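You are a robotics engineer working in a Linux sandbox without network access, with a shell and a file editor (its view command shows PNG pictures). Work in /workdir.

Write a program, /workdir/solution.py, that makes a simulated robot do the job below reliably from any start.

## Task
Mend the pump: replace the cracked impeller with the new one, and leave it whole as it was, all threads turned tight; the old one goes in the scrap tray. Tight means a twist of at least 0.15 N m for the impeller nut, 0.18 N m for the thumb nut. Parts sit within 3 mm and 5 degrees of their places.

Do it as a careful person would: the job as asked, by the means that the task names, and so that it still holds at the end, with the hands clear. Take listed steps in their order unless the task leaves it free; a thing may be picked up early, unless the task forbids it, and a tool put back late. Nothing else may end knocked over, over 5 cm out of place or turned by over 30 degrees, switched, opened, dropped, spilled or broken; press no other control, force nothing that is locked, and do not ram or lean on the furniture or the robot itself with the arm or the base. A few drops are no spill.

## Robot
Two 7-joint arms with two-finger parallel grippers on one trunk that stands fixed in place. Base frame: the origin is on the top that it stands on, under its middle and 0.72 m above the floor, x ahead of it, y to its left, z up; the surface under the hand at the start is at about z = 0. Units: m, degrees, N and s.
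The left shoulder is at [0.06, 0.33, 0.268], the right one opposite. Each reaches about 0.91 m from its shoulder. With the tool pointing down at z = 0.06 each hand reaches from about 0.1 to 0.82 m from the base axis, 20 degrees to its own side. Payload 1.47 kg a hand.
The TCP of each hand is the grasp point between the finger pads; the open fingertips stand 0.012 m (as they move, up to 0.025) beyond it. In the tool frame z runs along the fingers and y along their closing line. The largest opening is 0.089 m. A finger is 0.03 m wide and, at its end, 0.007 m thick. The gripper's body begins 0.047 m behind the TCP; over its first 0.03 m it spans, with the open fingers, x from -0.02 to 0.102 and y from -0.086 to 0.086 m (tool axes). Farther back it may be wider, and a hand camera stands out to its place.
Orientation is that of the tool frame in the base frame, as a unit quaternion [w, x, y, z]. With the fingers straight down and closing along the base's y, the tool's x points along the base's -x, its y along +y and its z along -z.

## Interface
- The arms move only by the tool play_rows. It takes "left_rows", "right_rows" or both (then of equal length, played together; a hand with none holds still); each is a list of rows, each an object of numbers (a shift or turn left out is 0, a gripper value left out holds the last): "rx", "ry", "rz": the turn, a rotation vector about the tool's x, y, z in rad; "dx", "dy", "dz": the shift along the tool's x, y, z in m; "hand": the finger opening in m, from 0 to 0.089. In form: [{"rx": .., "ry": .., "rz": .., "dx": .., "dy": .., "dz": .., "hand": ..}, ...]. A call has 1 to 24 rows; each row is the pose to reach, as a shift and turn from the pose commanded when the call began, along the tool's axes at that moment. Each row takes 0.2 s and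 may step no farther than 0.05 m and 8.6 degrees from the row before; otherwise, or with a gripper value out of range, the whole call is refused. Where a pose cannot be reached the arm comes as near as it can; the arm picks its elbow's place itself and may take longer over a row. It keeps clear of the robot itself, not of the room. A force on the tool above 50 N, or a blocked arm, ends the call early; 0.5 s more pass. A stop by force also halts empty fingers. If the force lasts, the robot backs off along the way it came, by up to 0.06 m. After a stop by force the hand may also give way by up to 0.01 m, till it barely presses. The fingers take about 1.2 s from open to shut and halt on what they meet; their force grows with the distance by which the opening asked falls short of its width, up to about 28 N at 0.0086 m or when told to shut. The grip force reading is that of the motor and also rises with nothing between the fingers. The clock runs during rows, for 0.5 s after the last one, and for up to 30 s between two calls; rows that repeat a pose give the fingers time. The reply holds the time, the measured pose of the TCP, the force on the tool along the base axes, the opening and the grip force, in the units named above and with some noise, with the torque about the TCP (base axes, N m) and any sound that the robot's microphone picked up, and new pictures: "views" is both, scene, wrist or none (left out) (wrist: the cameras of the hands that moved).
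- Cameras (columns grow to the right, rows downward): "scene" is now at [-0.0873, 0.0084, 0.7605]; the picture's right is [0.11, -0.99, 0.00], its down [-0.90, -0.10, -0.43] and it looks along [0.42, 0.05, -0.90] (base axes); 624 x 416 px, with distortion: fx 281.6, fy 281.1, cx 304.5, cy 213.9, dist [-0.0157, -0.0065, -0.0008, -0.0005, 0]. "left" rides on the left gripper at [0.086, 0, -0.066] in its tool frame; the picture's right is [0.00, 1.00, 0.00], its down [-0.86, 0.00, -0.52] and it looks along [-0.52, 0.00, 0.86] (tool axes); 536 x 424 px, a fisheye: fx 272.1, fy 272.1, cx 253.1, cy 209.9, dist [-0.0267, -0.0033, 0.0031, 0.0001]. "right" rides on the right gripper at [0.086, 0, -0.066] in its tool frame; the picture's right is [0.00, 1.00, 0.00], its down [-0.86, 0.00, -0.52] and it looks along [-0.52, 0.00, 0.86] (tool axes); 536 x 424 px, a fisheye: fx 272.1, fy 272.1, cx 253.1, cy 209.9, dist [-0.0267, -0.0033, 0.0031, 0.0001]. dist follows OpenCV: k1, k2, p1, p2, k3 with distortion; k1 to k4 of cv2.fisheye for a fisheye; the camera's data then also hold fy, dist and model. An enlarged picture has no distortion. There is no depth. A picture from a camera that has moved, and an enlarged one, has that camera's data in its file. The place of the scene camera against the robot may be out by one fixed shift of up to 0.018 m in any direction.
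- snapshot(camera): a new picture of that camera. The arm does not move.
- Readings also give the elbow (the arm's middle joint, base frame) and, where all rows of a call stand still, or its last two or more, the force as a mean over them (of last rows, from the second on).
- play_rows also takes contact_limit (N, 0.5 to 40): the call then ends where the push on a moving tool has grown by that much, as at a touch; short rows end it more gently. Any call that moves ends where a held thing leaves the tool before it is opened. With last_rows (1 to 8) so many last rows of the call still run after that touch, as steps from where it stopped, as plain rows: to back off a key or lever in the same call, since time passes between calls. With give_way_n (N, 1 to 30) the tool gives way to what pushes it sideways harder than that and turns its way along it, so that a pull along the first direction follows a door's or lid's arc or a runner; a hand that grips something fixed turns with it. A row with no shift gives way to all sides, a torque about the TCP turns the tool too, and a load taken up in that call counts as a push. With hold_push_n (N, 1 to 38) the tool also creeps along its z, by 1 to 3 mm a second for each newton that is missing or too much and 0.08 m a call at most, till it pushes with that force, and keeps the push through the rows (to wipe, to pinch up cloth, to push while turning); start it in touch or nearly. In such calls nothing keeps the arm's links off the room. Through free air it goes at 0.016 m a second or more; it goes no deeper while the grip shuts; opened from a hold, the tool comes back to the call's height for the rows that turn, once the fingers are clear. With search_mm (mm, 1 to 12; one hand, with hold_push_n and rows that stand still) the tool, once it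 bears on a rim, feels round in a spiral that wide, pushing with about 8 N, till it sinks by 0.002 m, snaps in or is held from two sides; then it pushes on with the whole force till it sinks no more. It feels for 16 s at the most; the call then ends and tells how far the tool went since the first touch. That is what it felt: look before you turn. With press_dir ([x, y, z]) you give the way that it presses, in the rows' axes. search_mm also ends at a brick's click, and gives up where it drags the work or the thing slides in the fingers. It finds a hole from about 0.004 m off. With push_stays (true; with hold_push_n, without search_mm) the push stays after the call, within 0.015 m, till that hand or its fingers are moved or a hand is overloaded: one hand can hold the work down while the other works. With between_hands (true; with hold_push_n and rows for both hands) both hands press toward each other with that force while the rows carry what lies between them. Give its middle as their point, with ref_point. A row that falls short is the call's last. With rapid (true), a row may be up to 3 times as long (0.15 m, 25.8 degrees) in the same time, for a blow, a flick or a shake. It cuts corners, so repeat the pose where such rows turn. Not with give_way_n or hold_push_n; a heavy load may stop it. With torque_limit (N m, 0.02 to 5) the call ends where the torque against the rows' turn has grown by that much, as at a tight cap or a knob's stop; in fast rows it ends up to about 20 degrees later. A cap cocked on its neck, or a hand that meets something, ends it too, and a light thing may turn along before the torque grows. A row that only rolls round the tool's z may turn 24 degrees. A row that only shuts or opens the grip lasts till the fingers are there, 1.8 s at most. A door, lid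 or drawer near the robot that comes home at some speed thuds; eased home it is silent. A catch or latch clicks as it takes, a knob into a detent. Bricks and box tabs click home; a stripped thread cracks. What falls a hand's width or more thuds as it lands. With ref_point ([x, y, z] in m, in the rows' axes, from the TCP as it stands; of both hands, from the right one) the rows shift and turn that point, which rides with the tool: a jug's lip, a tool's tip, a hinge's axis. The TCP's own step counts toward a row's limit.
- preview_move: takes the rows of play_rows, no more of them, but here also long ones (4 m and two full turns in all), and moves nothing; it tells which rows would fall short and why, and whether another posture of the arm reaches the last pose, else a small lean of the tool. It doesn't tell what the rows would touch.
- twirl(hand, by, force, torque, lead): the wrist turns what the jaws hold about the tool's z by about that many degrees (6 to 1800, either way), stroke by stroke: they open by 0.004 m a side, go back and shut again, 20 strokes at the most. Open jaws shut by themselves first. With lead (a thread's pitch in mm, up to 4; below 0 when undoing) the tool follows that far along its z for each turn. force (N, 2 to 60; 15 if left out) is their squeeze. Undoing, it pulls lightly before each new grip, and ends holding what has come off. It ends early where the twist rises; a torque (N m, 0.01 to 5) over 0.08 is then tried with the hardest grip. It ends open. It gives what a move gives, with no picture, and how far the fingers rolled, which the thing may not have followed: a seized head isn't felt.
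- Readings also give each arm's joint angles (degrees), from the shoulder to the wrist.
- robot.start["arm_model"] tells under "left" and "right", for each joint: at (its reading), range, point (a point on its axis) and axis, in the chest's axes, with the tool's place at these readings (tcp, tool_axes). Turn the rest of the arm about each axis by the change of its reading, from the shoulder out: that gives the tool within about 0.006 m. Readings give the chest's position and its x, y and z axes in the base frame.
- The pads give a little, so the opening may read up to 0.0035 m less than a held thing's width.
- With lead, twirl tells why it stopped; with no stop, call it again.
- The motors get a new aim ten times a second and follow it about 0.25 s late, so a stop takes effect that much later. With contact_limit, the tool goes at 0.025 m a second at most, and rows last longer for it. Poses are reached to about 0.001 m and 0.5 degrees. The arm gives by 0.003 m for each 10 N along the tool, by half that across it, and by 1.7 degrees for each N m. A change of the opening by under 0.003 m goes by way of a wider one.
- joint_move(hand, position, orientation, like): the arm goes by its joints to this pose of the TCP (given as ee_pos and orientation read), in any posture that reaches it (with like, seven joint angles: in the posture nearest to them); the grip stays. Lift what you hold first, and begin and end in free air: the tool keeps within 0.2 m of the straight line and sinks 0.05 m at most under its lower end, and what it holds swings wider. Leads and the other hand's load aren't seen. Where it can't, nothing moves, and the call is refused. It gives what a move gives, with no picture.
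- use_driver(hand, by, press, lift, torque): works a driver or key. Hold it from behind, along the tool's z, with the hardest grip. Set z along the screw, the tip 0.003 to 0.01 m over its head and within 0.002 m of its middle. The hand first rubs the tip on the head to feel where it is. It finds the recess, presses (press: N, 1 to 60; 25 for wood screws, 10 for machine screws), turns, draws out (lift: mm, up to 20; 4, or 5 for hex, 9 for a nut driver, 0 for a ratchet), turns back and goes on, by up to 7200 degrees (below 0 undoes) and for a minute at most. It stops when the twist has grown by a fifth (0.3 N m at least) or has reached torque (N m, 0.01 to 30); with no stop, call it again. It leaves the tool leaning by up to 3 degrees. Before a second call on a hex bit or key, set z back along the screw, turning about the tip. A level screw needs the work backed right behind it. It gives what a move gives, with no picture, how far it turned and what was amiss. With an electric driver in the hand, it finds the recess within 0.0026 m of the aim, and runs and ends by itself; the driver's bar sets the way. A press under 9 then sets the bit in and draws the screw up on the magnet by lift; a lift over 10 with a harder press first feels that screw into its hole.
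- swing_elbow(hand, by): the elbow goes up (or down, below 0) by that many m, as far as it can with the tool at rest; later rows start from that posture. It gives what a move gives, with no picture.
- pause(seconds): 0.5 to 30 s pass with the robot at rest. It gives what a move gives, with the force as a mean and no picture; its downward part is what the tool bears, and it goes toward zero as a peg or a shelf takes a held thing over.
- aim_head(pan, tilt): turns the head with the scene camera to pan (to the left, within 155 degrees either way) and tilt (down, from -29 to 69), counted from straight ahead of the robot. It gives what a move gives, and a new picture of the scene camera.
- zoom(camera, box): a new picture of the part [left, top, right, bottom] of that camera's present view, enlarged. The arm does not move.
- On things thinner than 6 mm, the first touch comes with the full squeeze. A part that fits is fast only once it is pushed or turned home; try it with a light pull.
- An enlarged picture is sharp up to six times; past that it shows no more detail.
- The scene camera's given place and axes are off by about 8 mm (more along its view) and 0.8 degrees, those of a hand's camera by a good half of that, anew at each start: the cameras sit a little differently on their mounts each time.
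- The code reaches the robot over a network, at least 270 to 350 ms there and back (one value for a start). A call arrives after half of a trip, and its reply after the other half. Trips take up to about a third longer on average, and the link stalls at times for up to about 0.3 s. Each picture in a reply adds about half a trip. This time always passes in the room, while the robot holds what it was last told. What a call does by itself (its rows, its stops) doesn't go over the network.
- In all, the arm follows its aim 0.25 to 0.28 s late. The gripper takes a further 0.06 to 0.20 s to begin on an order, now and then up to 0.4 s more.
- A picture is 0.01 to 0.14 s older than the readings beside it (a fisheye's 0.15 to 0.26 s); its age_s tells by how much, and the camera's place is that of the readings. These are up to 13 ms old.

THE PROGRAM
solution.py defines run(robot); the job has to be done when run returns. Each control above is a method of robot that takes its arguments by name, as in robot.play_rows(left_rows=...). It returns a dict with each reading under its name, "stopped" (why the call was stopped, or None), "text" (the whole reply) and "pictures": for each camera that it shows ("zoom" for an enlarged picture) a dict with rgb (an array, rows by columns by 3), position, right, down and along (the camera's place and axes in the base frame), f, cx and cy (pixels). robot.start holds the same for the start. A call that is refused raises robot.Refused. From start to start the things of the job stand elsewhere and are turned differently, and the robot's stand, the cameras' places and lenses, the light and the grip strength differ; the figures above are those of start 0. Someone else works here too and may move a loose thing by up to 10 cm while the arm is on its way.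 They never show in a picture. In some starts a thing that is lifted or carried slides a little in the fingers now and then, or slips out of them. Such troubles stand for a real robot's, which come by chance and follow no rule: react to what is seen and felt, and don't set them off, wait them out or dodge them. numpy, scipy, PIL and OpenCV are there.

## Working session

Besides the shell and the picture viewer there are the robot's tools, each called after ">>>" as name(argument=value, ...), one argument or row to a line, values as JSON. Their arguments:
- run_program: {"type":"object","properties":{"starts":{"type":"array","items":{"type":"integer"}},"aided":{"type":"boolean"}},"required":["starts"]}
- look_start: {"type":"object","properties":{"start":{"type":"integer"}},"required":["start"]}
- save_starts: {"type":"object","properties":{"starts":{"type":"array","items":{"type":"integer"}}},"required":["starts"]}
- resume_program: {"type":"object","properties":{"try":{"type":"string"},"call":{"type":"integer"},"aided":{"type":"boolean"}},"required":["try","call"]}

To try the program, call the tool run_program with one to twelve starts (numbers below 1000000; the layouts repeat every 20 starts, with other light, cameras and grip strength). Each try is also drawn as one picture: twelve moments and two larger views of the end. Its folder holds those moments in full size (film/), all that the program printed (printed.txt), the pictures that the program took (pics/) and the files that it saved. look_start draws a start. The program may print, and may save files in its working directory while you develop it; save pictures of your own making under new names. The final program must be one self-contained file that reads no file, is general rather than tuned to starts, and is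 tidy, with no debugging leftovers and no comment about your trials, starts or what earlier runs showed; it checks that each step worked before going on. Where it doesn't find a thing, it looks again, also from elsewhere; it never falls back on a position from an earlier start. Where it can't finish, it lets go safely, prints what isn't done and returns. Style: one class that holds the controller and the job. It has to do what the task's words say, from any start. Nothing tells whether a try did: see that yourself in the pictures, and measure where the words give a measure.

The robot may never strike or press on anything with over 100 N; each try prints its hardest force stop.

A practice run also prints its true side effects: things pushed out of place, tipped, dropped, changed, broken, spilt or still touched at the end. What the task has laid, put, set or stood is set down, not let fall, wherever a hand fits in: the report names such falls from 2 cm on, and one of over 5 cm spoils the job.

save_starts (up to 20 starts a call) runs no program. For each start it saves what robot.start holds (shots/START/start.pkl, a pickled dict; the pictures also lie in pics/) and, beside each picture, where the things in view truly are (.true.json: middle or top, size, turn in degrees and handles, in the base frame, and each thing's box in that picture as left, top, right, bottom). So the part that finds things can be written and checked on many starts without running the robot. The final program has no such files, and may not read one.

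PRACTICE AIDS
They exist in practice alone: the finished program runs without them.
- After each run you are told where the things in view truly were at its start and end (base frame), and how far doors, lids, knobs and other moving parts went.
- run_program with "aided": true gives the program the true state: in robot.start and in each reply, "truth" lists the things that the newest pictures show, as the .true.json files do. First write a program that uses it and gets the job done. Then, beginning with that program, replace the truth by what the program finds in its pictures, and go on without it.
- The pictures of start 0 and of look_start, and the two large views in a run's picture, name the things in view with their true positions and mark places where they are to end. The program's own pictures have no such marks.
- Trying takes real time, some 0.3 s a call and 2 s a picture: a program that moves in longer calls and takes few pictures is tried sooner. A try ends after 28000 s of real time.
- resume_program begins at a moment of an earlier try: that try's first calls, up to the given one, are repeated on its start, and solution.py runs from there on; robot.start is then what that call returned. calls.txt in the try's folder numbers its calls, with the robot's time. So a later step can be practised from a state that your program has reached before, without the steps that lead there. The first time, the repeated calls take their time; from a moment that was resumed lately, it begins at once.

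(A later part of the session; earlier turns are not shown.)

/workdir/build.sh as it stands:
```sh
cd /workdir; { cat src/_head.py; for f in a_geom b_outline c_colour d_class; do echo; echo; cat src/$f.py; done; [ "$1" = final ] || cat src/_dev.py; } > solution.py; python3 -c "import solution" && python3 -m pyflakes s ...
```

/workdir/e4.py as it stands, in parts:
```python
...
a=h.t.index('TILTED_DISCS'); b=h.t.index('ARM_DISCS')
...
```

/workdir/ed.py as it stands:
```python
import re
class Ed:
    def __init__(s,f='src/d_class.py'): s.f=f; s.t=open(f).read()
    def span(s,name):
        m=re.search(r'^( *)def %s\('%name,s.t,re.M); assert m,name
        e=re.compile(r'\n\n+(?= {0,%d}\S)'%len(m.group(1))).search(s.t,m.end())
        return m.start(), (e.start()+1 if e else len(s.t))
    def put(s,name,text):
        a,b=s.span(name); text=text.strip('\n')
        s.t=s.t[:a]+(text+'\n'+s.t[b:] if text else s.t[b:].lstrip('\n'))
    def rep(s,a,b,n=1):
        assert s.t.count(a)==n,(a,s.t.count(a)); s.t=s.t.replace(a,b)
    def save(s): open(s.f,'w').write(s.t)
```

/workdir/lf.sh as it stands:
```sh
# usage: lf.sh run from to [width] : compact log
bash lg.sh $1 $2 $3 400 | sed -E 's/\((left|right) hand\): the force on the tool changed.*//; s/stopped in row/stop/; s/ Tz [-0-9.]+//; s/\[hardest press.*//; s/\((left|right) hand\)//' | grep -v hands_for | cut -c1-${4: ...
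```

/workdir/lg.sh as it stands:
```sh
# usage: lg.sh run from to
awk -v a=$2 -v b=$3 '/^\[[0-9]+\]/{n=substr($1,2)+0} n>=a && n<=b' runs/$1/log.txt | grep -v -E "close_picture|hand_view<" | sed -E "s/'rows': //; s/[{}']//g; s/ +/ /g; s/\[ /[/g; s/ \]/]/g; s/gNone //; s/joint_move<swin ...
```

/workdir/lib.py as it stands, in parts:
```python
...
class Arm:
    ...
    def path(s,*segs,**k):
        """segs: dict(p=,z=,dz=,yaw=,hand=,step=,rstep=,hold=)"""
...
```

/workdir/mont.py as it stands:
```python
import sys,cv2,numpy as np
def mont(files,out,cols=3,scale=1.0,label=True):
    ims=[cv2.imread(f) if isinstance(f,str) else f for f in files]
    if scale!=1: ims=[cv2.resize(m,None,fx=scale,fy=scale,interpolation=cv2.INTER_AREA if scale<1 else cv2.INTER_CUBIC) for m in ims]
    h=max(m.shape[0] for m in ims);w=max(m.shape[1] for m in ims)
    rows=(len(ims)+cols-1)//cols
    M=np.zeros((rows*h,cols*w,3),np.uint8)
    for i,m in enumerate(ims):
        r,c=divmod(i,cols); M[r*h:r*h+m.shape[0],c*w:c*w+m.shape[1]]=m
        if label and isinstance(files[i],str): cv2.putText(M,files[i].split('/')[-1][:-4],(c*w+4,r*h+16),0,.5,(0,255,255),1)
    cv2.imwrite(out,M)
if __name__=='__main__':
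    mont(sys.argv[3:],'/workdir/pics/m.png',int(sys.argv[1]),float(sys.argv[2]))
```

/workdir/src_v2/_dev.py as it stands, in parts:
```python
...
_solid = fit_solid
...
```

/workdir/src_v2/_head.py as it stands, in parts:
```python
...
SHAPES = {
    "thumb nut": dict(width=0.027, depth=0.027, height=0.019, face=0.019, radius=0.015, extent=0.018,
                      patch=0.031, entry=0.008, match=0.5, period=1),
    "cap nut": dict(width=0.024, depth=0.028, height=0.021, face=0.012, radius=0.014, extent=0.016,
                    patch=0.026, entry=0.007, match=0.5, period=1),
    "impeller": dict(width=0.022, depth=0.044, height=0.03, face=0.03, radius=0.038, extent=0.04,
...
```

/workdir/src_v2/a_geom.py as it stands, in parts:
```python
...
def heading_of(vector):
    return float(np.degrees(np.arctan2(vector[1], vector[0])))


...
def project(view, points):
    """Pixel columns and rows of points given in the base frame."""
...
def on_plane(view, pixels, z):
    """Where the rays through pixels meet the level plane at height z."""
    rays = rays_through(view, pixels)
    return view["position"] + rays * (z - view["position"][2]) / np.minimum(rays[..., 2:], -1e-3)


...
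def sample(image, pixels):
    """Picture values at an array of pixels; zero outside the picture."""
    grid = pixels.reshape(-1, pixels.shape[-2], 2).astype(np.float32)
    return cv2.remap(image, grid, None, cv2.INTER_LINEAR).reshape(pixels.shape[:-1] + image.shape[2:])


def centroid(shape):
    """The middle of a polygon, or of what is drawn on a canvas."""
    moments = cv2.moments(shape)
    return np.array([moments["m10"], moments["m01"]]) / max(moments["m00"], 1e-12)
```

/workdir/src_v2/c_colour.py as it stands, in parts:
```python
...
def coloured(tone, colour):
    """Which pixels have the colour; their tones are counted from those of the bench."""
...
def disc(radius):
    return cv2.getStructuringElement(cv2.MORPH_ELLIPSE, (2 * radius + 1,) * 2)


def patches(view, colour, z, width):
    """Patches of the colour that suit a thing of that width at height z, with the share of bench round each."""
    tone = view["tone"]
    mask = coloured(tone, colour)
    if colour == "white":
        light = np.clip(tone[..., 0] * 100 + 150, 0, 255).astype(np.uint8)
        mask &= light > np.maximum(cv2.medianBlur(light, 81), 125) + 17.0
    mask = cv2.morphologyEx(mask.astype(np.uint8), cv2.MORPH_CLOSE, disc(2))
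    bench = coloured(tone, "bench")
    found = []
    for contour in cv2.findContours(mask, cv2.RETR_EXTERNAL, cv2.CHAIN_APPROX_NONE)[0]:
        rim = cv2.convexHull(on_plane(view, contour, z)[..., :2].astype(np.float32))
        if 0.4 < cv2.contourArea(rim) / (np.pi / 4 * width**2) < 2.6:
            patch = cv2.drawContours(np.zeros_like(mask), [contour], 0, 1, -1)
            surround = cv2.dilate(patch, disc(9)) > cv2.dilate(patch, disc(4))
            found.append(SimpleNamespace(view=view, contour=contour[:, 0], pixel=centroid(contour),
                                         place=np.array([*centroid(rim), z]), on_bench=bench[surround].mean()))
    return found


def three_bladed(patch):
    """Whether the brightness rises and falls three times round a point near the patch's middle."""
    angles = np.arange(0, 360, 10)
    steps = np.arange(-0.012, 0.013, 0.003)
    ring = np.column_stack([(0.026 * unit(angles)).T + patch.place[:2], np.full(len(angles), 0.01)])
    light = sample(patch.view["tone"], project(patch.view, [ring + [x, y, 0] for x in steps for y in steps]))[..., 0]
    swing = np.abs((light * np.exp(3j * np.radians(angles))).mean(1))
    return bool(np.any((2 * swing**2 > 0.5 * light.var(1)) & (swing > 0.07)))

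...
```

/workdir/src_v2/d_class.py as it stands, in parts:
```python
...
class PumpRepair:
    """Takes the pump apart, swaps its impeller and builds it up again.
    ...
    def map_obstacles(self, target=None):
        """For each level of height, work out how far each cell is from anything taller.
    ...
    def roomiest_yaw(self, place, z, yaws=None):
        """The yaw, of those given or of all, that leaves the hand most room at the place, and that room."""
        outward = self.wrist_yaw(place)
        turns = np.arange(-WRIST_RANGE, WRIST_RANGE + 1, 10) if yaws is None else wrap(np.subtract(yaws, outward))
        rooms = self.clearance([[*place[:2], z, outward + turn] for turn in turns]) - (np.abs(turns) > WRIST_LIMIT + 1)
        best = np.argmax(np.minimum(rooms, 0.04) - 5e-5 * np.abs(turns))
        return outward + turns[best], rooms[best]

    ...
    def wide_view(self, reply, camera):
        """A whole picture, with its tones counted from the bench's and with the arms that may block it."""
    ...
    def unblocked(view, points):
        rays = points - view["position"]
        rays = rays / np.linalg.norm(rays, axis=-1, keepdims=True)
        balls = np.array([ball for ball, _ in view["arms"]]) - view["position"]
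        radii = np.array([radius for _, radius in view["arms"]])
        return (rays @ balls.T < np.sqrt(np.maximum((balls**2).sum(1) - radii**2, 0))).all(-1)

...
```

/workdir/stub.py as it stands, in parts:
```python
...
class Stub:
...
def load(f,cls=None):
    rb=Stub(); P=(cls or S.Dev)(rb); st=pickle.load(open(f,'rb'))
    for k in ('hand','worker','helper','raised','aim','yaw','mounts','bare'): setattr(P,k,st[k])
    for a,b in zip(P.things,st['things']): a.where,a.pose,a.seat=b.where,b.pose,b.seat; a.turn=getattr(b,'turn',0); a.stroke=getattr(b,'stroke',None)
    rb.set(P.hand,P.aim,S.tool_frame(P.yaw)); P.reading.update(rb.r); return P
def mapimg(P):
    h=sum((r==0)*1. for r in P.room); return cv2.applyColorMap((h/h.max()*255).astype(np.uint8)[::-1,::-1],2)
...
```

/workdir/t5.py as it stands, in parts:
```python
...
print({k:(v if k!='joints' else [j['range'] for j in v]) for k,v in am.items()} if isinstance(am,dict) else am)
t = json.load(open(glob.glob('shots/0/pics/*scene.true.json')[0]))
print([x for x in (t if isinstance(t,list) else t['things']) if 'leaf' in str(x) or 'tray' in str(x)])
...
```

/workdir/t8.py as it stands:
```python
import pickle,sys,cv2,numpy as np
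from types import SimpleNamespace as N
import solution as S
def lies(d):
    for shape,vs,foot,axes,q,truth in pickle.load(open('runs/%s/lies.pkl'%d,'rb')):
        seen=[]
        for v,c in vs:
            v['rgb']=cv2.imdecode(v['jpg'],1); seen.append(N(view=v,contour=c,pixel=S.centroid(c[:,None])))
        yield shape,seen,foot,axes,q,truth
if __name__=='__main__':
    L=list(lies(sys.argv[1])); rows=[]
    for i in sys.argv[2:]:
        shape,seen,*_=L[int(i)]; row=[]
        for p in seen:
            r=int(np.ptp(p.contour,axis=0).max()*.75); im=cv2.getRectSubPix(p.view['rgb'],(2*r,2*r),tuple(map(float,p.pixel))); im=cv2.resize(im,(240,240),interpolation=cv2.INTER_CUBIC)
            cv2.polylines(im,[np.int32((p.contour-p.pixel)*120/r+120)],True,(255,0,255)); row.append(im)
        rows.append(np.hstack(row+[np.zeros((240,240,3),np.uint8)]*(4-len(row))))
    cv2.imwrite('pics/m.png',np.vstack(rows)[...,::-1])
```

View /workdir/pics/m.png

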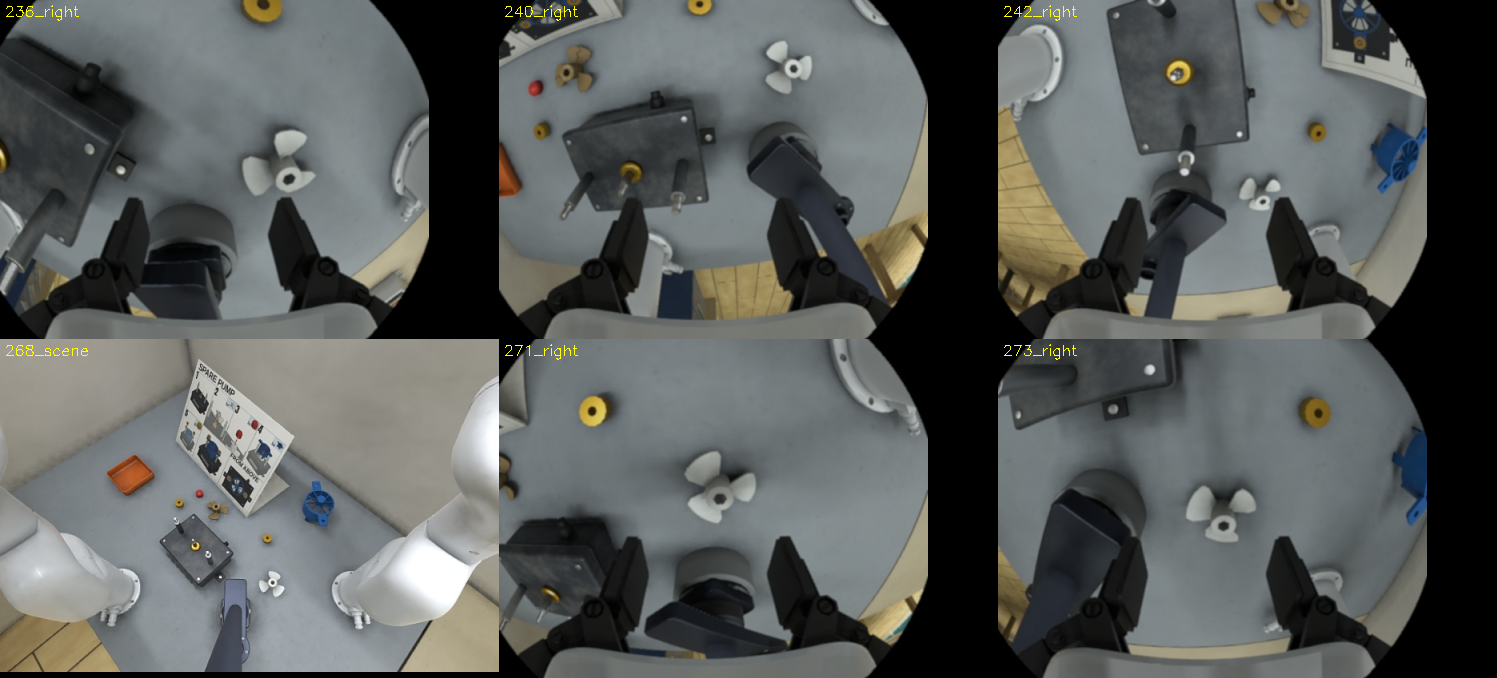

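```bash
cd /workdir && bash lf.sh 015_start14 22 52 125 | cut -c1-125; bash lf.sh 015_start14 288 296 150; grep -E "LIE|FIT .* impeller" runs/015_start14/log.txt | sed -E 's/array//g; s/ +/ /g' | cut -c1-120 | head; ls runs/015_start14/map*; cd runs/015_start14/pics; ls *png | sed -n 14,22p | tr '\n' ' '
```

```text
[22] 40 JM<travel r [169.1 42.1 419.8] yaw -46 F [1.0,-0.4,-0.3] gap 88.8 q [70 -14 3 100 0 94 119] 
[24] 44 JM<travel r [168.3 42.4 419.7] yaw 74 F [0.2,-0.2,-0.4] gap 88.8 q [76 -15 -1 100 0 93 0] 
[26] 48 JM<travel r [168.6 42.1 419.8] yaw -166 F [-0.9,-0.1,0.1] gap 88.8 q [72 -15 0 100 0 93 -120] 
Done: measure the pump
STEP find the new impeller call 27
[28] 53 JM<travel r [304. -38.7 419.9] yaw 50 F [-1.1,0.6,0.6] gap 88.8 q [48 -16 1 102 0 94 0] 
[29] 56 joint_raise_arms<use r [240.3 -115.5 984.5] yaw -20 F [-0.5,0.0,0.1] gap 88.8 q [46 1 6 6 -2 82 0] 
[30] 59 JM<use l [303.8 39.3 419.8] yaw -50 F [-0.5,0.0,-0.3] gap 89.1 q [50 -16 0 102 0 93 0] 
[32] 64 JM<travel l [303.8 38.8 420.] yaw -170 F [0.5,0.2,0.4] gap 89.1 q [50 -16 0 102 0 94 -120] 
[34] 68 JM<travel l [304.1 38.9 419.9] yaw -50 F [0.4,0.2,-0.7] gap 89.1 q [49 -16 0 102 0 94 0] 
[36] 72 joint_raise_arms<use l [240. 114.8 985.] yaw -142 F [-0.8,-0.7,-0.5] gap 89.1 q [48 2 5 6 -4 82 0] 
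[37] 75 JM<use r [303.6 -39.3 419.6] yaw 50 F [0.7,0.0,0.0] gap 88.8 q [48 -16 1 102 0 94 0] 
[38] 79 JM<travel r [38.8 -105.7 137.9] yaw -35 F [-0.4,-0.9,0.2] gap 88.8 q [93 -47 2 170 1 57 129] 
[39] 80 JM<travel r [39.2 -105.8 128.2] yaw -35 F [0.2,0.0,-0.4] gap 88.8 q [93 -46 2 171 2 55 129] 
[41] 84 JM<travel r [39. -105.9 138.] yaw -35 F [-1.0,0.5,-0.1] gap 88.8 q [93 -47 2 170 2 57 128] 
[42] 87 JM<travel r [304.2 -38.7 419.4] yaw 50 F [-0.8,-0.3,0.4] gap 88.8 q [52 -16 -1 102 0 94 0] 
[43] 90 joint_raise_arms<use r [239.3 -115.5 985.1] yaw -20 F [-0.4,-0.3,1.2] gap 88.8 q [49 1 3 6 -2 82 0] 
[44] 93 JM<use l [304.1 39.2 419.3] yaw -50 F [-0.2,0.0,0.1] gap 89.1 q [50 -16 0 102 0 94 0] 
[45] 98 JM<travel l [304.1 38.9 420.4] yaw 70 F [-0.5,-0.1,0.4] gap 89.1 q [44 -16 4 102 1 94 118] 
[47] 104 JM<travel l [304.3 39.1 419.7] yaw -50 F [-0.3,-0.4,0.8] gap 89.1 q [52 -16 -2 102 0 94 0] 
[48] 107 joint_raise_arms<head_views l [239.6 116.2 985.5] yaw -52 F [0.0,-0.1,-0.3] gap 89.1 q [48 1 2 7 0 81 0] 
[49] 109 head_views<search_views<<genexpr> pan: -50,tilt: 62 l [240.1 116. 985.2] yaw -70 F [-0.5,0.5,-0.2] gap 89.1 
[50] 112 head_views<search_views<<genexpr> pan: 50,tilt: 62 l [240.1 116. 985.2] yaw -52 F [0.3,0.3,-0.2] gap 89.1 
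[51] 114 head_views<search_views<<genexpr> pan: 0,tilt: 62 l [240.1 116. 985.2] yaw -70 F [-0.5,-0.6,0.2] gap 89.1 
[52] 117 JM<use r [303.9 -39.1 420.2] yaw 50 F [0.4,0.0,-0.5] gap 88.8 q [49 -16 0 102 0 94 0] 

[288] 692 JM<travel l [414.2 268. 419.8] yaw 110 F [-0.1,-1.0,-0.3] gap 89.1 q [9 -20 0 105 0 94 119] 
[290] 696 JM<travel l [303.4 38.5 419.5] yaw -50 F [-1.3,0.0,-0.3] gap 89.1 q [49 -16 0 102 0 94 0] 
[291] 700 joint_raise_arms<use l [240.6 115. 984.8] yaw -142 F [0.2,0.2,0.1] gap 89.1 q [47 1 6 6 -3 81 0] 
[292] 703 JM<use r [304.1 -39.5 419.7] yaw 50 F [-0.6,0.1,-0.7] gap 88.8 q [48 -16 1 102 0 94 0] 
[293] 707 JM<travel r [387. -301.1 369.5] yaw -124 F [0.2,0.2,0.2] gap 88.8 q [5 -28 0 120 0 87 128] 
[294] 708 JM<travel r [372.4 -357.3 357.1] yaw -122 F [-3.8,1.3,0.8] gap 88.8 q [-4 -32 0 125 0 86 117] stopped : the force on the tool passed its lim
Trouble in find the new impeller: stopped : the force on the tool passed its limit at 50 N (the readings are from after the stop); the commanded pose 
[296] 712 JM<travel r [15.9 -104.1 128.] yaw -34 F [-0.2,-0.8,0.8] gap 88.8 q [100 -44 0 170 0 54 135] [stops so far: 1,the hardest at 50 N]

 LIE 0 impeller 2 foot [504.8 -57.3 4. ] lean 155 head -143 q 0.45 [([0.023, -0.112, 0.015], 0), ([0.168, 0.041, 0.095],
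 LIE 1 impeller 2 foot [507.4 -58.8 1.1] lean 150 head -146 q 0.50 [([0.023, -0.112, 0.015], 0), ([0.168, 0.041, 0.095],
 LIE 2 impeller 2 foot [506.7 -59.1 7.2] lean 157 head -157 q 0.45 [([0.023, -0.112, 0.015], 0), ([0.168, 0.041, 0.095],
 LIE 3 impeller 2 foot [504.6 -56.8 6.1] lean 159 head -155 q 0.45 [([0.023, -0.112, 0.015], 0), ([0.168, 0.041, 0.095],
 LIE 4 impeller 2 foot [507.2 -59.2 2.8] lean 152 head -137 q 0.51 [([0.023, -0.112, 0.015], 0), ([0.168, 0.041, 0.095],
 LIE 5 impeller 2 foot [509.2 -61.6 14.7] lean 151 head -162 q 0.46 [([0.023, -0.112, 0.015], 0), ([0.168, 0.041, 0.095]
 LIE 6 impeller 2 foot [506.8 -58.9 6. ] lean 155 head -158 q 0.44 [([0.023, -0.112, 0.015], 0), ([0.168, 0.041, 0.095],
 LIE 7 impeller 2 foot [508.5 -60.3 2.2] lean 150 head -145 q 0.52 [([0.023, -0.112, 0.015], 0), ([0.168, 0.041, 0.095],
 LIE 8 impeller 2 foot [506.7 -60.7 15.6] lean 152 head -154 q 0.46 [([0.023, -0.112, 0.015], 0), ([0.168, 0.041, 0.095]
 LIE 9 impeller 2 foot [505.4 -59.5 8.7] lean 160 head -161 q 0.45 [([0.023, -0.112, 0.015], 0), ([0.168, 0.041, 0.095],
022_zoom.png 024_zoom.png 025_zoom.png 028_right.png 030_right.png 033_right.png 038_left.png 041_left.png 043_left.png ls: cannot access 'runs/015_start14/map*': No such file or directory
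```

```bash
cd /workdir && ls runs/015_start14/*.pkl; python3 - <<'E'
from stub import *
P=load('runs/015_start14/state_027.pkl'); P.map_obstacles(); a=mapimg(P); b=cv2.cvtColor((P.bare*255).astype(np.uint8)[::-1,::-1],8)
print([(t.name,t.where,t.pose) for t in P.things[-2:]])
P.map_obstacles(P.new); print(P.roomiest_yaw(np.array([.023,-.112]),.044))
cv2.circle(a,(int((.95+.357)/.005),int((1-.372)/.005)),3,(255,255,255),-1)
cv2.imwrite('pics/a.png',cv2.resize(a,None,fx=1.5,fy=1.5)); cv2.imwrite('pics/b.png',cv2.resize(b,None,fx=1.5,fy=1.5))
E
cd runs/015_start14/pics; python3 /workdir/mont.py 3 0.85 /workdir/pics/a.png /workdir/pics/b.png $(ls *scene.png | sed -n '2p;4p') 030_right.png $(ls *right.png | sed -n '5p')
```

```text
runs/015_start14/fits.pkl
runs/015_start14/lies.pkl
runs/015_start14/state_000.pkl
runs/015_start14/state_005.pkl
runs/015_start14/state_027.pkl
[('new impeller', 'bench', array([ 0. , -0.1,  0. ,  0. ])), ('scrap tray', 'bench', array([0.4, 0.3, 0. , 0. ]))]
(np.float64(249.63271807596806), np.float64(0.029922490417957304))
```

View /workdir/pics/m.png

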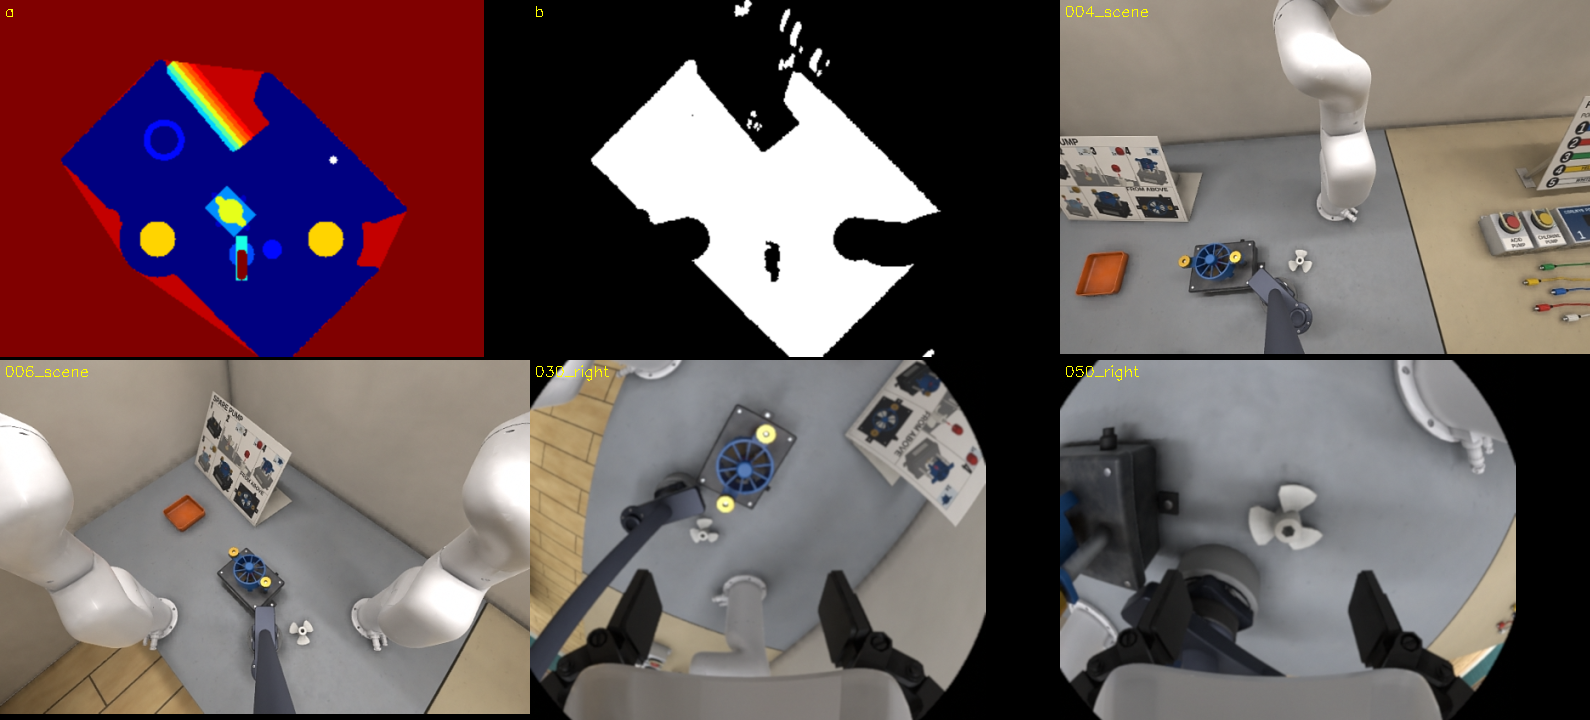

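```bash
cd /workdir
python3 - <<'E'
import re,glob
for d in sorted(glob.glob('runs/015_*')):
    out=[];y=0
    for l in open(d+'/log.txt'):
        m=re.search(r'yaw (-?\d+)',l)
        if not m: continue
        y0,y=y,int(m.group(1))
        if 'tighten<' in l and 'torque_limit' in l: out.append('%s:%d%s'%(re.search(r"limit': ([\d.]+)",l).group(1),(y0-y)%360,'S' if 'stopped' in l else '-'))
        elif "'torque_limit': 0.08" in l and 'stopped' in l: out.append('| seat')
    print(d[9:],' '.join(out))
E
grep -h -A1 "^STEP" runs/015_start16/log.txt | grep -v "^--" | cut -c1-40 | paste - - | cut -c1-60; grep -h -o -i -E "(sound|heard|thud|crack)[^']{0,50}" runs/015_*/log.txt | grep -v -i "cracked" | sort | uniq -c | sort -rn | head -8
```

```text
start0 | seat 0.4:38S 0.22:1S | seat 0.4:22S 0.26:12S
start10 | seat 0.4:27S 0.22:1S | seat 0.4:21S 0.26:11S | seat 0.4:31S 0.26:0S
start13 | seat 0.4:23S 0.22:1S | seat 0.4:40S 0.26:1S | seat 0.4:21S 0.26:10S
start14 
start15 | seat 0.4:41S 0.22:1S | seat 0.4:24S 0.26:16S | seat 0.4:30S 0.26:1S
start16 | seat 0.4:14S 0.22:3S | seat 0.4:21S 0.26:10S | seat 0.4:28S 0.26:1S
start17 
start18 
start19 | seat 0.4:45S 0.22:4S | seat 0.4:43S 0.26:3S | seat 0.4:25S 0.26:16S
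start4 
start6 | seat 0.4:20S 0.22:8S | seat 0.4:13S 0.26:4S | seat 0.4:22S 0.26:13S
start9 | seat 0.4:23S 0.22:2S | seat 0.4:31S 0.26:0S | seat 0.4:17S 0.26:7S
STEP find the pump call 0	[1] 3 joint_move<raise_arms<head_v
STEP measure the pump call 5	[6] 17 joint_move<swing_to<use 
STEP find the new impeller call 27	[28] 52 joint_move<swing_
STEP take off the near thumb nut call 29	[30] 54 joint_move<
STEP take off the far thumb nut call 70	[71] 158 joint_move<
STEP take off the guard call 110	[111] 263 joint_move<swing_
STEP take off the impeller nut call 128	[129] 299 joint_move
STEP take off the cracked impeller call 	[168] 409 joint_mov
STEP fit the new impeller call 182	[183] 439 move<hands_for<
STEP fit the impeller nut call 196	[197] 465 move<hands_for<
STEP fit the guard call 238	[239] 577 move<hands_for<hover {
STEP fit the near thumb nut call 256	[257] 609 move<hands_fo
STEP fit the far thumb nut call 296	[297] 718 move<hands_for
STEP put the cracked impeller in the scr	[339] 829 joint_mov
STEP bring the hands clear call 357	[358] 868 joint_move<swi
      4 heard: thud
```

```bash
cd /workdir && cat > t9.py <<'E'
from stub import *
import json,glob,os,re
def pic(f):
    c=json.load(open(f[:-4]+'.json')); c['rgb']=cv2.imread(f)[:,:,::-1].copy(); c['position']=np.array(c['position']); return c
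def wide(P,f):
    cam=f[:-4].split('_')[-1]; P.reading['right_elbow']=[.06,-.33,.55]; P.reading['left_elbow']=[.06,.33,.55]
    return P.wide_view({'pictures':{cam:pic(f)}},cam)
NEW={0:(.121,-.054),4:(.19,-.071),6:(.069,.087),9:(.107,.09),10:(.214,-.057),13:(.177,-.036),14:(.023,-.112),15:(.121,-.04),16:(.27,.284),17:(.11,-.111),18:(.105,-.037),19:(.229,-.014)}
def cases():
    for s,p in NEW.items():
        d='runs/015_start%d'%s; P=load(sorted(glob.glob(d+'/state*'))[2],S.PumpRepair)
        for f in sorted(glob.glob(d+'/pics/*.png')):
            n=int(os.path.basename(f)[:3])
            if 'zoom' in f or n<3 or (n>(200 if s==14 else 215) and s not in(18,4,15)) or (s==15 and n>330): continue
            yield P,f,np.array([*((.082,-.101) if s==18 and n>230 else p),.012])
if __name__=='__main__':
    T=[]
    for P,f,p in cases():
        v=wide(P,f); dist=np.linalg.norm(v['position']-p); u=S.project(v,p)
        if dist>.36 or not(30<u[0]<500 and 30<u[1]<350): continue
        g=np.arange(-.06,.06,.001); G=np.stack([*np.meshgrid(p[0]+g,p[1]+g),np.full((len(g),)*2,.012)],-1); uv=S.project(v,G)
        t=S.sample(v['tone'],uv); gray=lambda x:cv2.cvtColor(np.clip(x,0,255).astype(np.uint8),8)
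        T.append(np.vstack([S.sample(v['rgb'],uv)[...,::-1],gray((t[...,1]-t[...,2])*1000+50)]))
    print(len(T)); T=T[::max(1,len(T)//24)][:24]; T+=[T[0]*0]*(24-len(T))
    cv2.imwrite('pics/m.png',np.vstack([np.hstack(T[i:i+12]) for i in (0,12)]))
E
python3 t9.py
```

```text
62
```

View /workdir/pics/m.png

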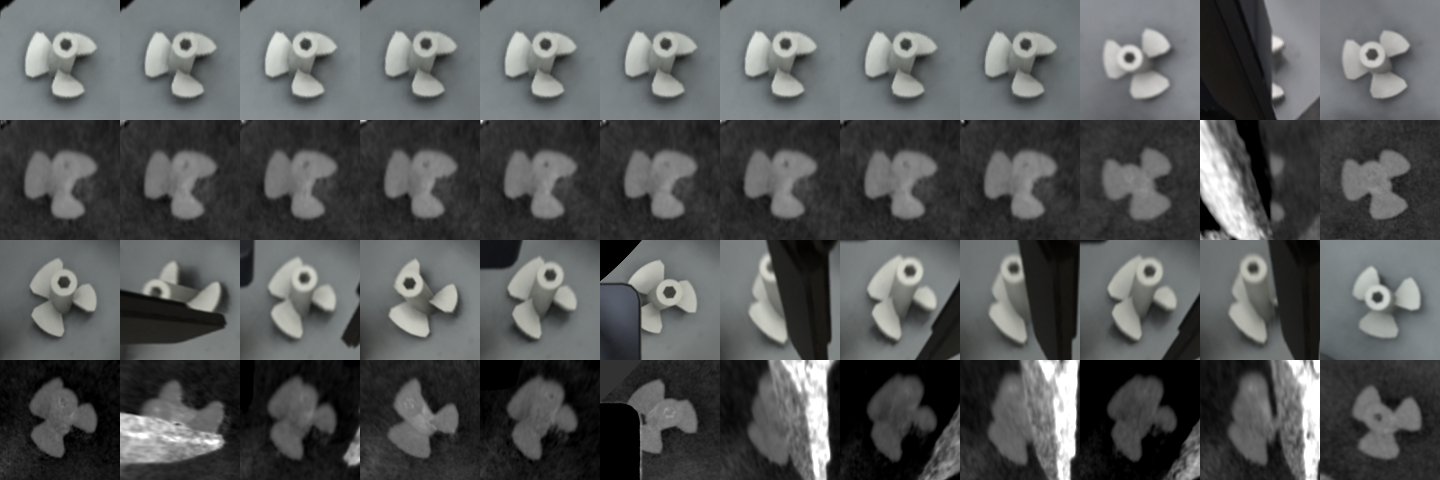

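```bash
cd /workdir && cat > t10.py <<'E'
from t9 import *
import collections
def shots():
    for s in range(60):
        st=pickle.load(open('shots/%d/start.pkl'%s,'rb')); P=S.PumpRepair(Stub())
        for f in glob.glob('shots/%d/pics/*.png'%s):
            t=json.load(open(f[:-4]+'.true.json')); t=t if isinstance(t,list) else list(t.values())[-1]
            t=[x for x in t if x['name']=='new impeller']
            if t: yield P,f,np.array([*t[0]['centre'][:2],.012])
C=collections.Counter(); T=[]; E=[]
for P,f,p in [*cases(),*shots()]:
    v=wide(P,f); dist=np.linalg.norm(v['position']-p); u=S.project(v,p); kind=f[:4]+('scene' if 'scene' in f else 'near' if dist<.36 else 'far')
    ps=[q for q in S.patches(v,'white',.018,.07) if q.on_bench>.35 and P.unblocked(v,q.place)]
    good=[q for q in ps if np.linalg.norm(q.place[:2]-p[:2])<.035]
    C[kind,'false']+=len(ps)-len(good); C[kind,'false3']+=sum(S.three_bladed(q) for q in ps if not any(q is g for g in good))
    if not(30<u[0]<500 and 30<u[1]<350) or not P.unblocked(v,p): continue
    C[kind,'n']+=1; C[kind,'hit']+=bool(good); C[kind,'hit3']+=any(map(S.three_bladed,good))
    if good and kind=='runsnear': E.append(np.linalg.norm(good[0].place[:2]-p[:2]))
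    if not any(map(S.three_bladed,good)):
        g=np.arange(-.06,.06,.0015); G=np.stack([*np.meshgrid(p[0]+g,p[1]+g),np.full((len(g),)*2,.012)],-1); im=S.sample(v['rgb'],S.project(v,G))[...,::-1].copy()
        if good: im[:6,:6]=0,255,0
        T.append(im)
for k in sorted({k for k,_ in C}): print(k,{b:n for (a,b),n in C.items() if a==k})
print(len(T),np.percentile(E,[50,90,100])*1000); T=T[:108]; T+=[T[0]*0]*(-len(T)%18); cv2.imwrite('pics/m.png',np.vstack([np.hstack(T[i:i+18]) for i in range(0,len(T),18)]))
E
python3 t10.py; python3 - <<'E'
from ed import *
e=Ed('src/c_colour.py')
e.rep('''        light = np.clip(tone[..., 0] * 100 + 150, 0, 255).astype(np.uint8)
        mask &= light > np.maximum(cv2.medianBlur(light, 81), 125) + 17.0
''','''        warmth = cv2.GaussianBlur(tone[..., 1] - tone[..., 2], (0, 0), 1)
        mask &= (((over_surround(tone[..., 0], 1.5) > 0.17) & (tone[..., 0] > -0.08))
                 | ((over_surround(warmth, 0.25) > 0.045) & (tone[..., 0] > -0.6)))
''')
e.rep('''def patches(''','''def over_surround(values, span):
    """By how much each pixel's value exceeds the usual one round it, for values within span of zero."""
    steps = np.clip(128 + 128 * values / span, 0, 255).astype(np.uint8)
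    return values - (cv2.medianBlur(steps, 131) - 127.5) * span / 128


def patches(''')
e.save()
E
bash build.sh; python3 t10.py
```

```text
runsfar {'false': 133, 'false3': 2, 'n': 92, 'hit': 55, 'hit3': 37}
runsnear {'false': 98, 'false3': 1, 'n': 62, 'hit': 38, 'hit3': 14}
runsscene {'false': 24, 'false3': 1, 'n': 36, 'hit': 35, 'hit3': 35}
shotfar {'false': 50, 'false3': 3, 'n': 37, 'hit': 30, 'hit3': 27}
shotscene {'false': 30, 'false3': 0, 'n': 60, 'hit': 59, 'hit3': 59}
115 [ 8.4 12.8 14.3]
1377 solution.py
runsfar {'false': 223, 'false3': 11, 'n': 92, 'hit': 71, 'hit3': 48}
runsnear {'false': 137, 'false3': 5, 'n': 62, 'hit': 50, 'hit3': 31}
runsscene {'false': 52, 'false3': 2, 'n': 36, 'hit': 36, 'hit3': 36}
shotfar {'false': 146, 'false3': 0, 'n': 37, 'hit': 30, 'hit3': 26}
shotscene {'false': 91, 'false3': 0, 'n': 60, 'hit': 57, 'hit3': 57}
89 [ 6.2 11.4 25.6]
```

View /workdir/pics/m.png

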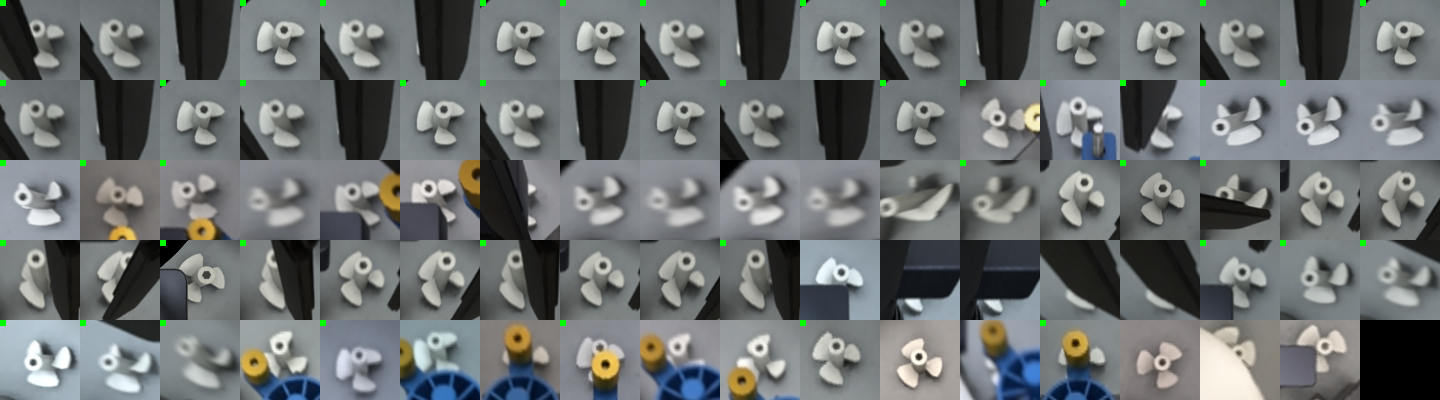

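```bash
cd /workdir && python3 - <<'E'
from ed import *
e=Ed('src/c_colour.py')
e.put('patches','''
def patches(view, colour, z, width):
    """Patches of the colour that suit a thing of that width at height z, with the share of bench round each."""
    tone = view["tone"]
    core = coloured(tone, colour)
    masks = [core]
    if colour == "white":
        # Only its lit faces are brighter than the bench; the others are merely a little warmer.
        warmth = over_surround(cv2.GaussianBlur(tone[..., 1] - tone[..., 2], (0, 0), 1), 0.25)
        shaded = core & (warmth > 0.045) & (tone[..., 0] > -0.6)
        core = core & (over_surround(tone[..., 0], 1.5) > 0.17) & (tone[..., 0] > -0.08)
        masks = [core | shaded, core]
    bench = coloured(tone, "bench")
    found = []
    for mask in masks:
        mask = cv2.morphologyEx(mask.astype(np.uint8), cv2.MORPH_CLOSE, disc(2))
        for contour in cv2.findContours(mask, cv2.RETR_EXTERNAL, cv2.CHAIN_APPROX_NONE)[0]:
            rim = cv2.convexHull(on_plane(view, contour, z)[..., :2].astype(np.float32))
            place = np.array([*centroid(rim), z])
            if (0.4 < cv2.contourArea(rim) / (np.pi / 4 * width**2) < 2.6
                    and all(np.linalg.norm(place - other.place) > width / 3 for other in found)):
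                patch = cv2.drawContours(np.zeros_like(mask), [contour], 0, 1, -1)
                surround = cv2.dilate(patch, disc(9)) > cv2.dilate(patch, disc(4))
                if core[patch > 0].mean() > 0.25:
                    found.append(SimpleNamespace(view=view, contour=contour[:, 0], pixel=centroid(contour),
                                                 place=place, on_bench=bench[surround].mean()))
    return found
''')
e.save()
E
bash build.sh; python3 t10.py
cat > t11.py <<'E'
from t8 import *
import glob,time
np.set_printoptions(precision=1,suppress=True)
for d in sys.argv[1:]:
  for d in sorted(glob.glob('runs/'+d)):
    for i,(shape,seen,foot,axes,q,truth) in enumerate(lies(d[5:])):
        if q<.55: continue
        t=min([t for t in truth.values() if 'centre' in t and t['name'].split()[-1]==shape.split()[-1]],key=lambda t:np.linalg.norm(t['centre']-foot),default=dict(centre=0*foot,tilt=-1))
        t0=time.time(); f,a,q2=S._solid(seen,shape); lean=lambda a:np.degrees(np.arccos(a[2,2].clip(-1,1)))
        print(d[5:],i,shape,len(seen),'true',t['tilt'],'old %.0f/%.0f new %.0f/%.0f q %.2f'%(lean(axes),S.heading_of(axes[:,2]),lean(a),S.heading_of(a[:,2]),q2),'err',1000*(f+a[:,2]*S.SHAPES[shape]['height']/2-t['centre']),'%.1fs'%(time.time()-t0),'WRONG'*int(abs(lean(a)-t['tilt'])>20))
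E
python3 t11.py '015_*'
```

```text
1384 solution.py
runsfar {'false': 137, 'false3': 5, 'n': 92, 'hit': 73, 'hit3': 49}
runsnear {'false': 109, 'false3': 3, 'n': 62, 'hit': 50, 'hit3': 32}
runsscene {'false': 20, 'false3': 1, 'n': 36, 'hit': 36, 'hit3': 36}
shotfar {'false': 66, 'false3': 1, 'n': 37, 'hit': 30, 'hit3': 26}
shotscene {'false': 48, 'false3': 0, 'n': 60, 'hit': 57, 'hit3': 57}
87 [ 6.2 11.4 25.6]
015_start0 0 thumb nut 4 true 90 old 102/-126 new 102/-126 q 0.82 err [0.8 0.7 0.7] 0.4s 
015_start0 1 thumb nut 4 true 90 old 98/-150 new 98/-150 q 0.84 err [1.  0.8 0.1] 0.4s 
015_start0 2 thumb nut 4 true 90 old 88/-171 new 88/-171 q 0.85 err [ 1.   0.2 -0.4] 0.4s 
015_start0 3 thumb nut 4 true 90 old 88/152 new 88/152 q 0.84 err [ 0.9  1.  -0.5] 0.4s 
015_start0 4 thumb nut 4 true 90 old 93/159 new 93/159 q 0.79 err [0.9 0.8 1. ] 0.4s 
015_start0 5 thumb nut 4 true 0 old 88/-123 new 88/-123 q 0.88 err [1.8 1.6 4.1] 0.4s WRONG
015_start0 6 thumb nut 4 true 0 old 89/-30 new 89/-30 q 0.88 err [-0.   1.1  4.3] 0.4s WRONG
015_start0 7 thumb nut 4 true 0 old 89/150 new 89/150 q 0.88 err [ 2.2 -0.2  4.4] 0.4s WRONG
015_start0 8 thumb nut 4 true 0 old 90/148 new 90/148 q 0.88 err [ 2.2 -0.2  4.6] 0.3s WRONG
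015_start0 9 thumb nut 4 true 0 old 89/-31 new 89/-31 q 0.88 err [-0.   1.2  4.6] 0.4s WRONG
015_start0 10 thumb nut 4 true 0 old 89/-29 new 89/-29 q 0.88 err [0.  1.1 4.4] 0.4s WRONG
015_start0 11 thumb nut 4 true 0 old 88/148 new 88/148 q 0.88 err [ 2.3 -0.2  4.1] 0.4s WRONG
015_start10 0 guard 4 true 0 old 1/0 new 1/0 q 0.93 err [ 0.4 -0.3 -1. ] 1.8s 
015_start10 1 guard 4 true 0 old 2/-148 new 2/-148 q 0.92 err [ 0.  -0.8  1.6] 1.7s 
015_start10 2 impeller 4 true 0 old 1/51 new 1/51 q 0.93 err [ 0.1  1.9 -1.9] 1.6s 
015_start15 0 thumb nut 3 true 180 old 136/95 new 136/95 q 0.90 err [-0.4 -2.6 -0.3] 0.3s WRONG
015_start15 1 thumb nut 4 true 180 old 136/-9 new 136/-9 q 0.90 err [-1.2 -0.8 -0.2] 0.4s WRONG
015_start15 2 thumb nut 4 true 0 old 93/117 new 93/117 q 0.89 err [ 1.3 -2.2  2. ] 0.4s WRONG
015_start15 3 thumb nut 4 true 90 old 90/-34 new 90/-34 q 0.83 err [ 0.7 -0.8  0.3] 0.5s 
015_start15 4 thumb nut 4 true 180 old 85/-78 new 85/-78 q 0.90 err [-0.1  1.4 -2.8] 0.4s WRONG
015_start15 5 thumb nut 4 true 90 old 89/146 new 89/146 q 0.84 err [-0.1 -0.3 -0.1] 0.4s 
015_start15 6 thumb nut 4 true 0 old 156/-114 new 156/-114 q 0.90 err [0.8 0.8 5.1] 0.4s WRONG
015_start4 0 impeller 4 true 0 old 180/62 new 180/62 q 0.89 err [  1.    1.4 -11.7] 1.3s WRONG
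015_start4 1 impeller 4 true 0 old 180/-79 new 180/-79 q 0.91 err [  0.9   1.3 -12.5] 1.6s WRONG
015_start4 2 impeller 4 true 0 old 179/41 new 179/41 q 0.90 err [  1.2   1.3 -12.3] 1.5s WRONG
015_start4 3 impeller 4 true 0 old 180/-40 new 180/-40 q 0.90 err [  1.    1.2 -12.3] 1.5s WRONG
015_start4 4 impeller 4 true 0 old 179/2 new 179/2 q 0.90 err [  1.1   1.4 -12.3] 1.5s WRONG
015_start4 5 impeller 4 true 0 old 180/0 new 180/0 q 0.89 err [  1.2   1.4 -12.2] 1.5s WRONG
015_start4 6 impeller 4 true 0 old 180/-179 new 180/-179 q 0.90 err [  1.    1.3 -12.4] 1.5s WRONG
015_start4 7 impeller 4 true 0 old 180/-159 new 180/-159 q 0.90 err [  1.2   1.3 -12.2] 1.5s WRONG
015_start4 8 impeller 4 true 0 old 180/-100 new 180/-100 q 0.90 err [  1.    1.3 -12.1] 1.6s WRONG
015_start6 0 thumb nut 4 true 180 old 150/-61 new 150/-61 q 0.91 err [-1.3  0.7 -0.7] 0.4s WRONG
015_start6 1 thumb nut 4 true 90 old 95/-171 new 95/-171 q 0.85 err [-0.8  0.3 -0.2] 0.4s 
015_start6 2 thumb nut 4 true 0 old 151/-56 new 151/-56 q 0.91 err [-1.8  0.7  4. ] 0.4s WRONG
015_start6 3 thumb nut 4 true 90 old 95/7 new 95/7 q 0.85 err [-0.9  0.1 -0.5] 0.4s 
015_start6 4 thumb nut 4 true 0 old 154/120 new 154/120 q 0.91 err [ 0.1 -1.4  3.8] 0.4s WRONG
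015_start6 5 thumb nut 4 true 90 old 95/8 new 95/8 q 0.85 err [-0.7 -0.8  0.1] 0.5s 
015_start6 6 thumb nut 4 true 0 old 157/-57 new 157/-57 q 0.90 err [-1.9  0.6  4.2] 0.4s WRONG
015_start9 0 impeller 3 true 0 old 0/-168 new 0/-168 q 0.93 err [-0.1  1.6 -1.1] 1.2s 
```

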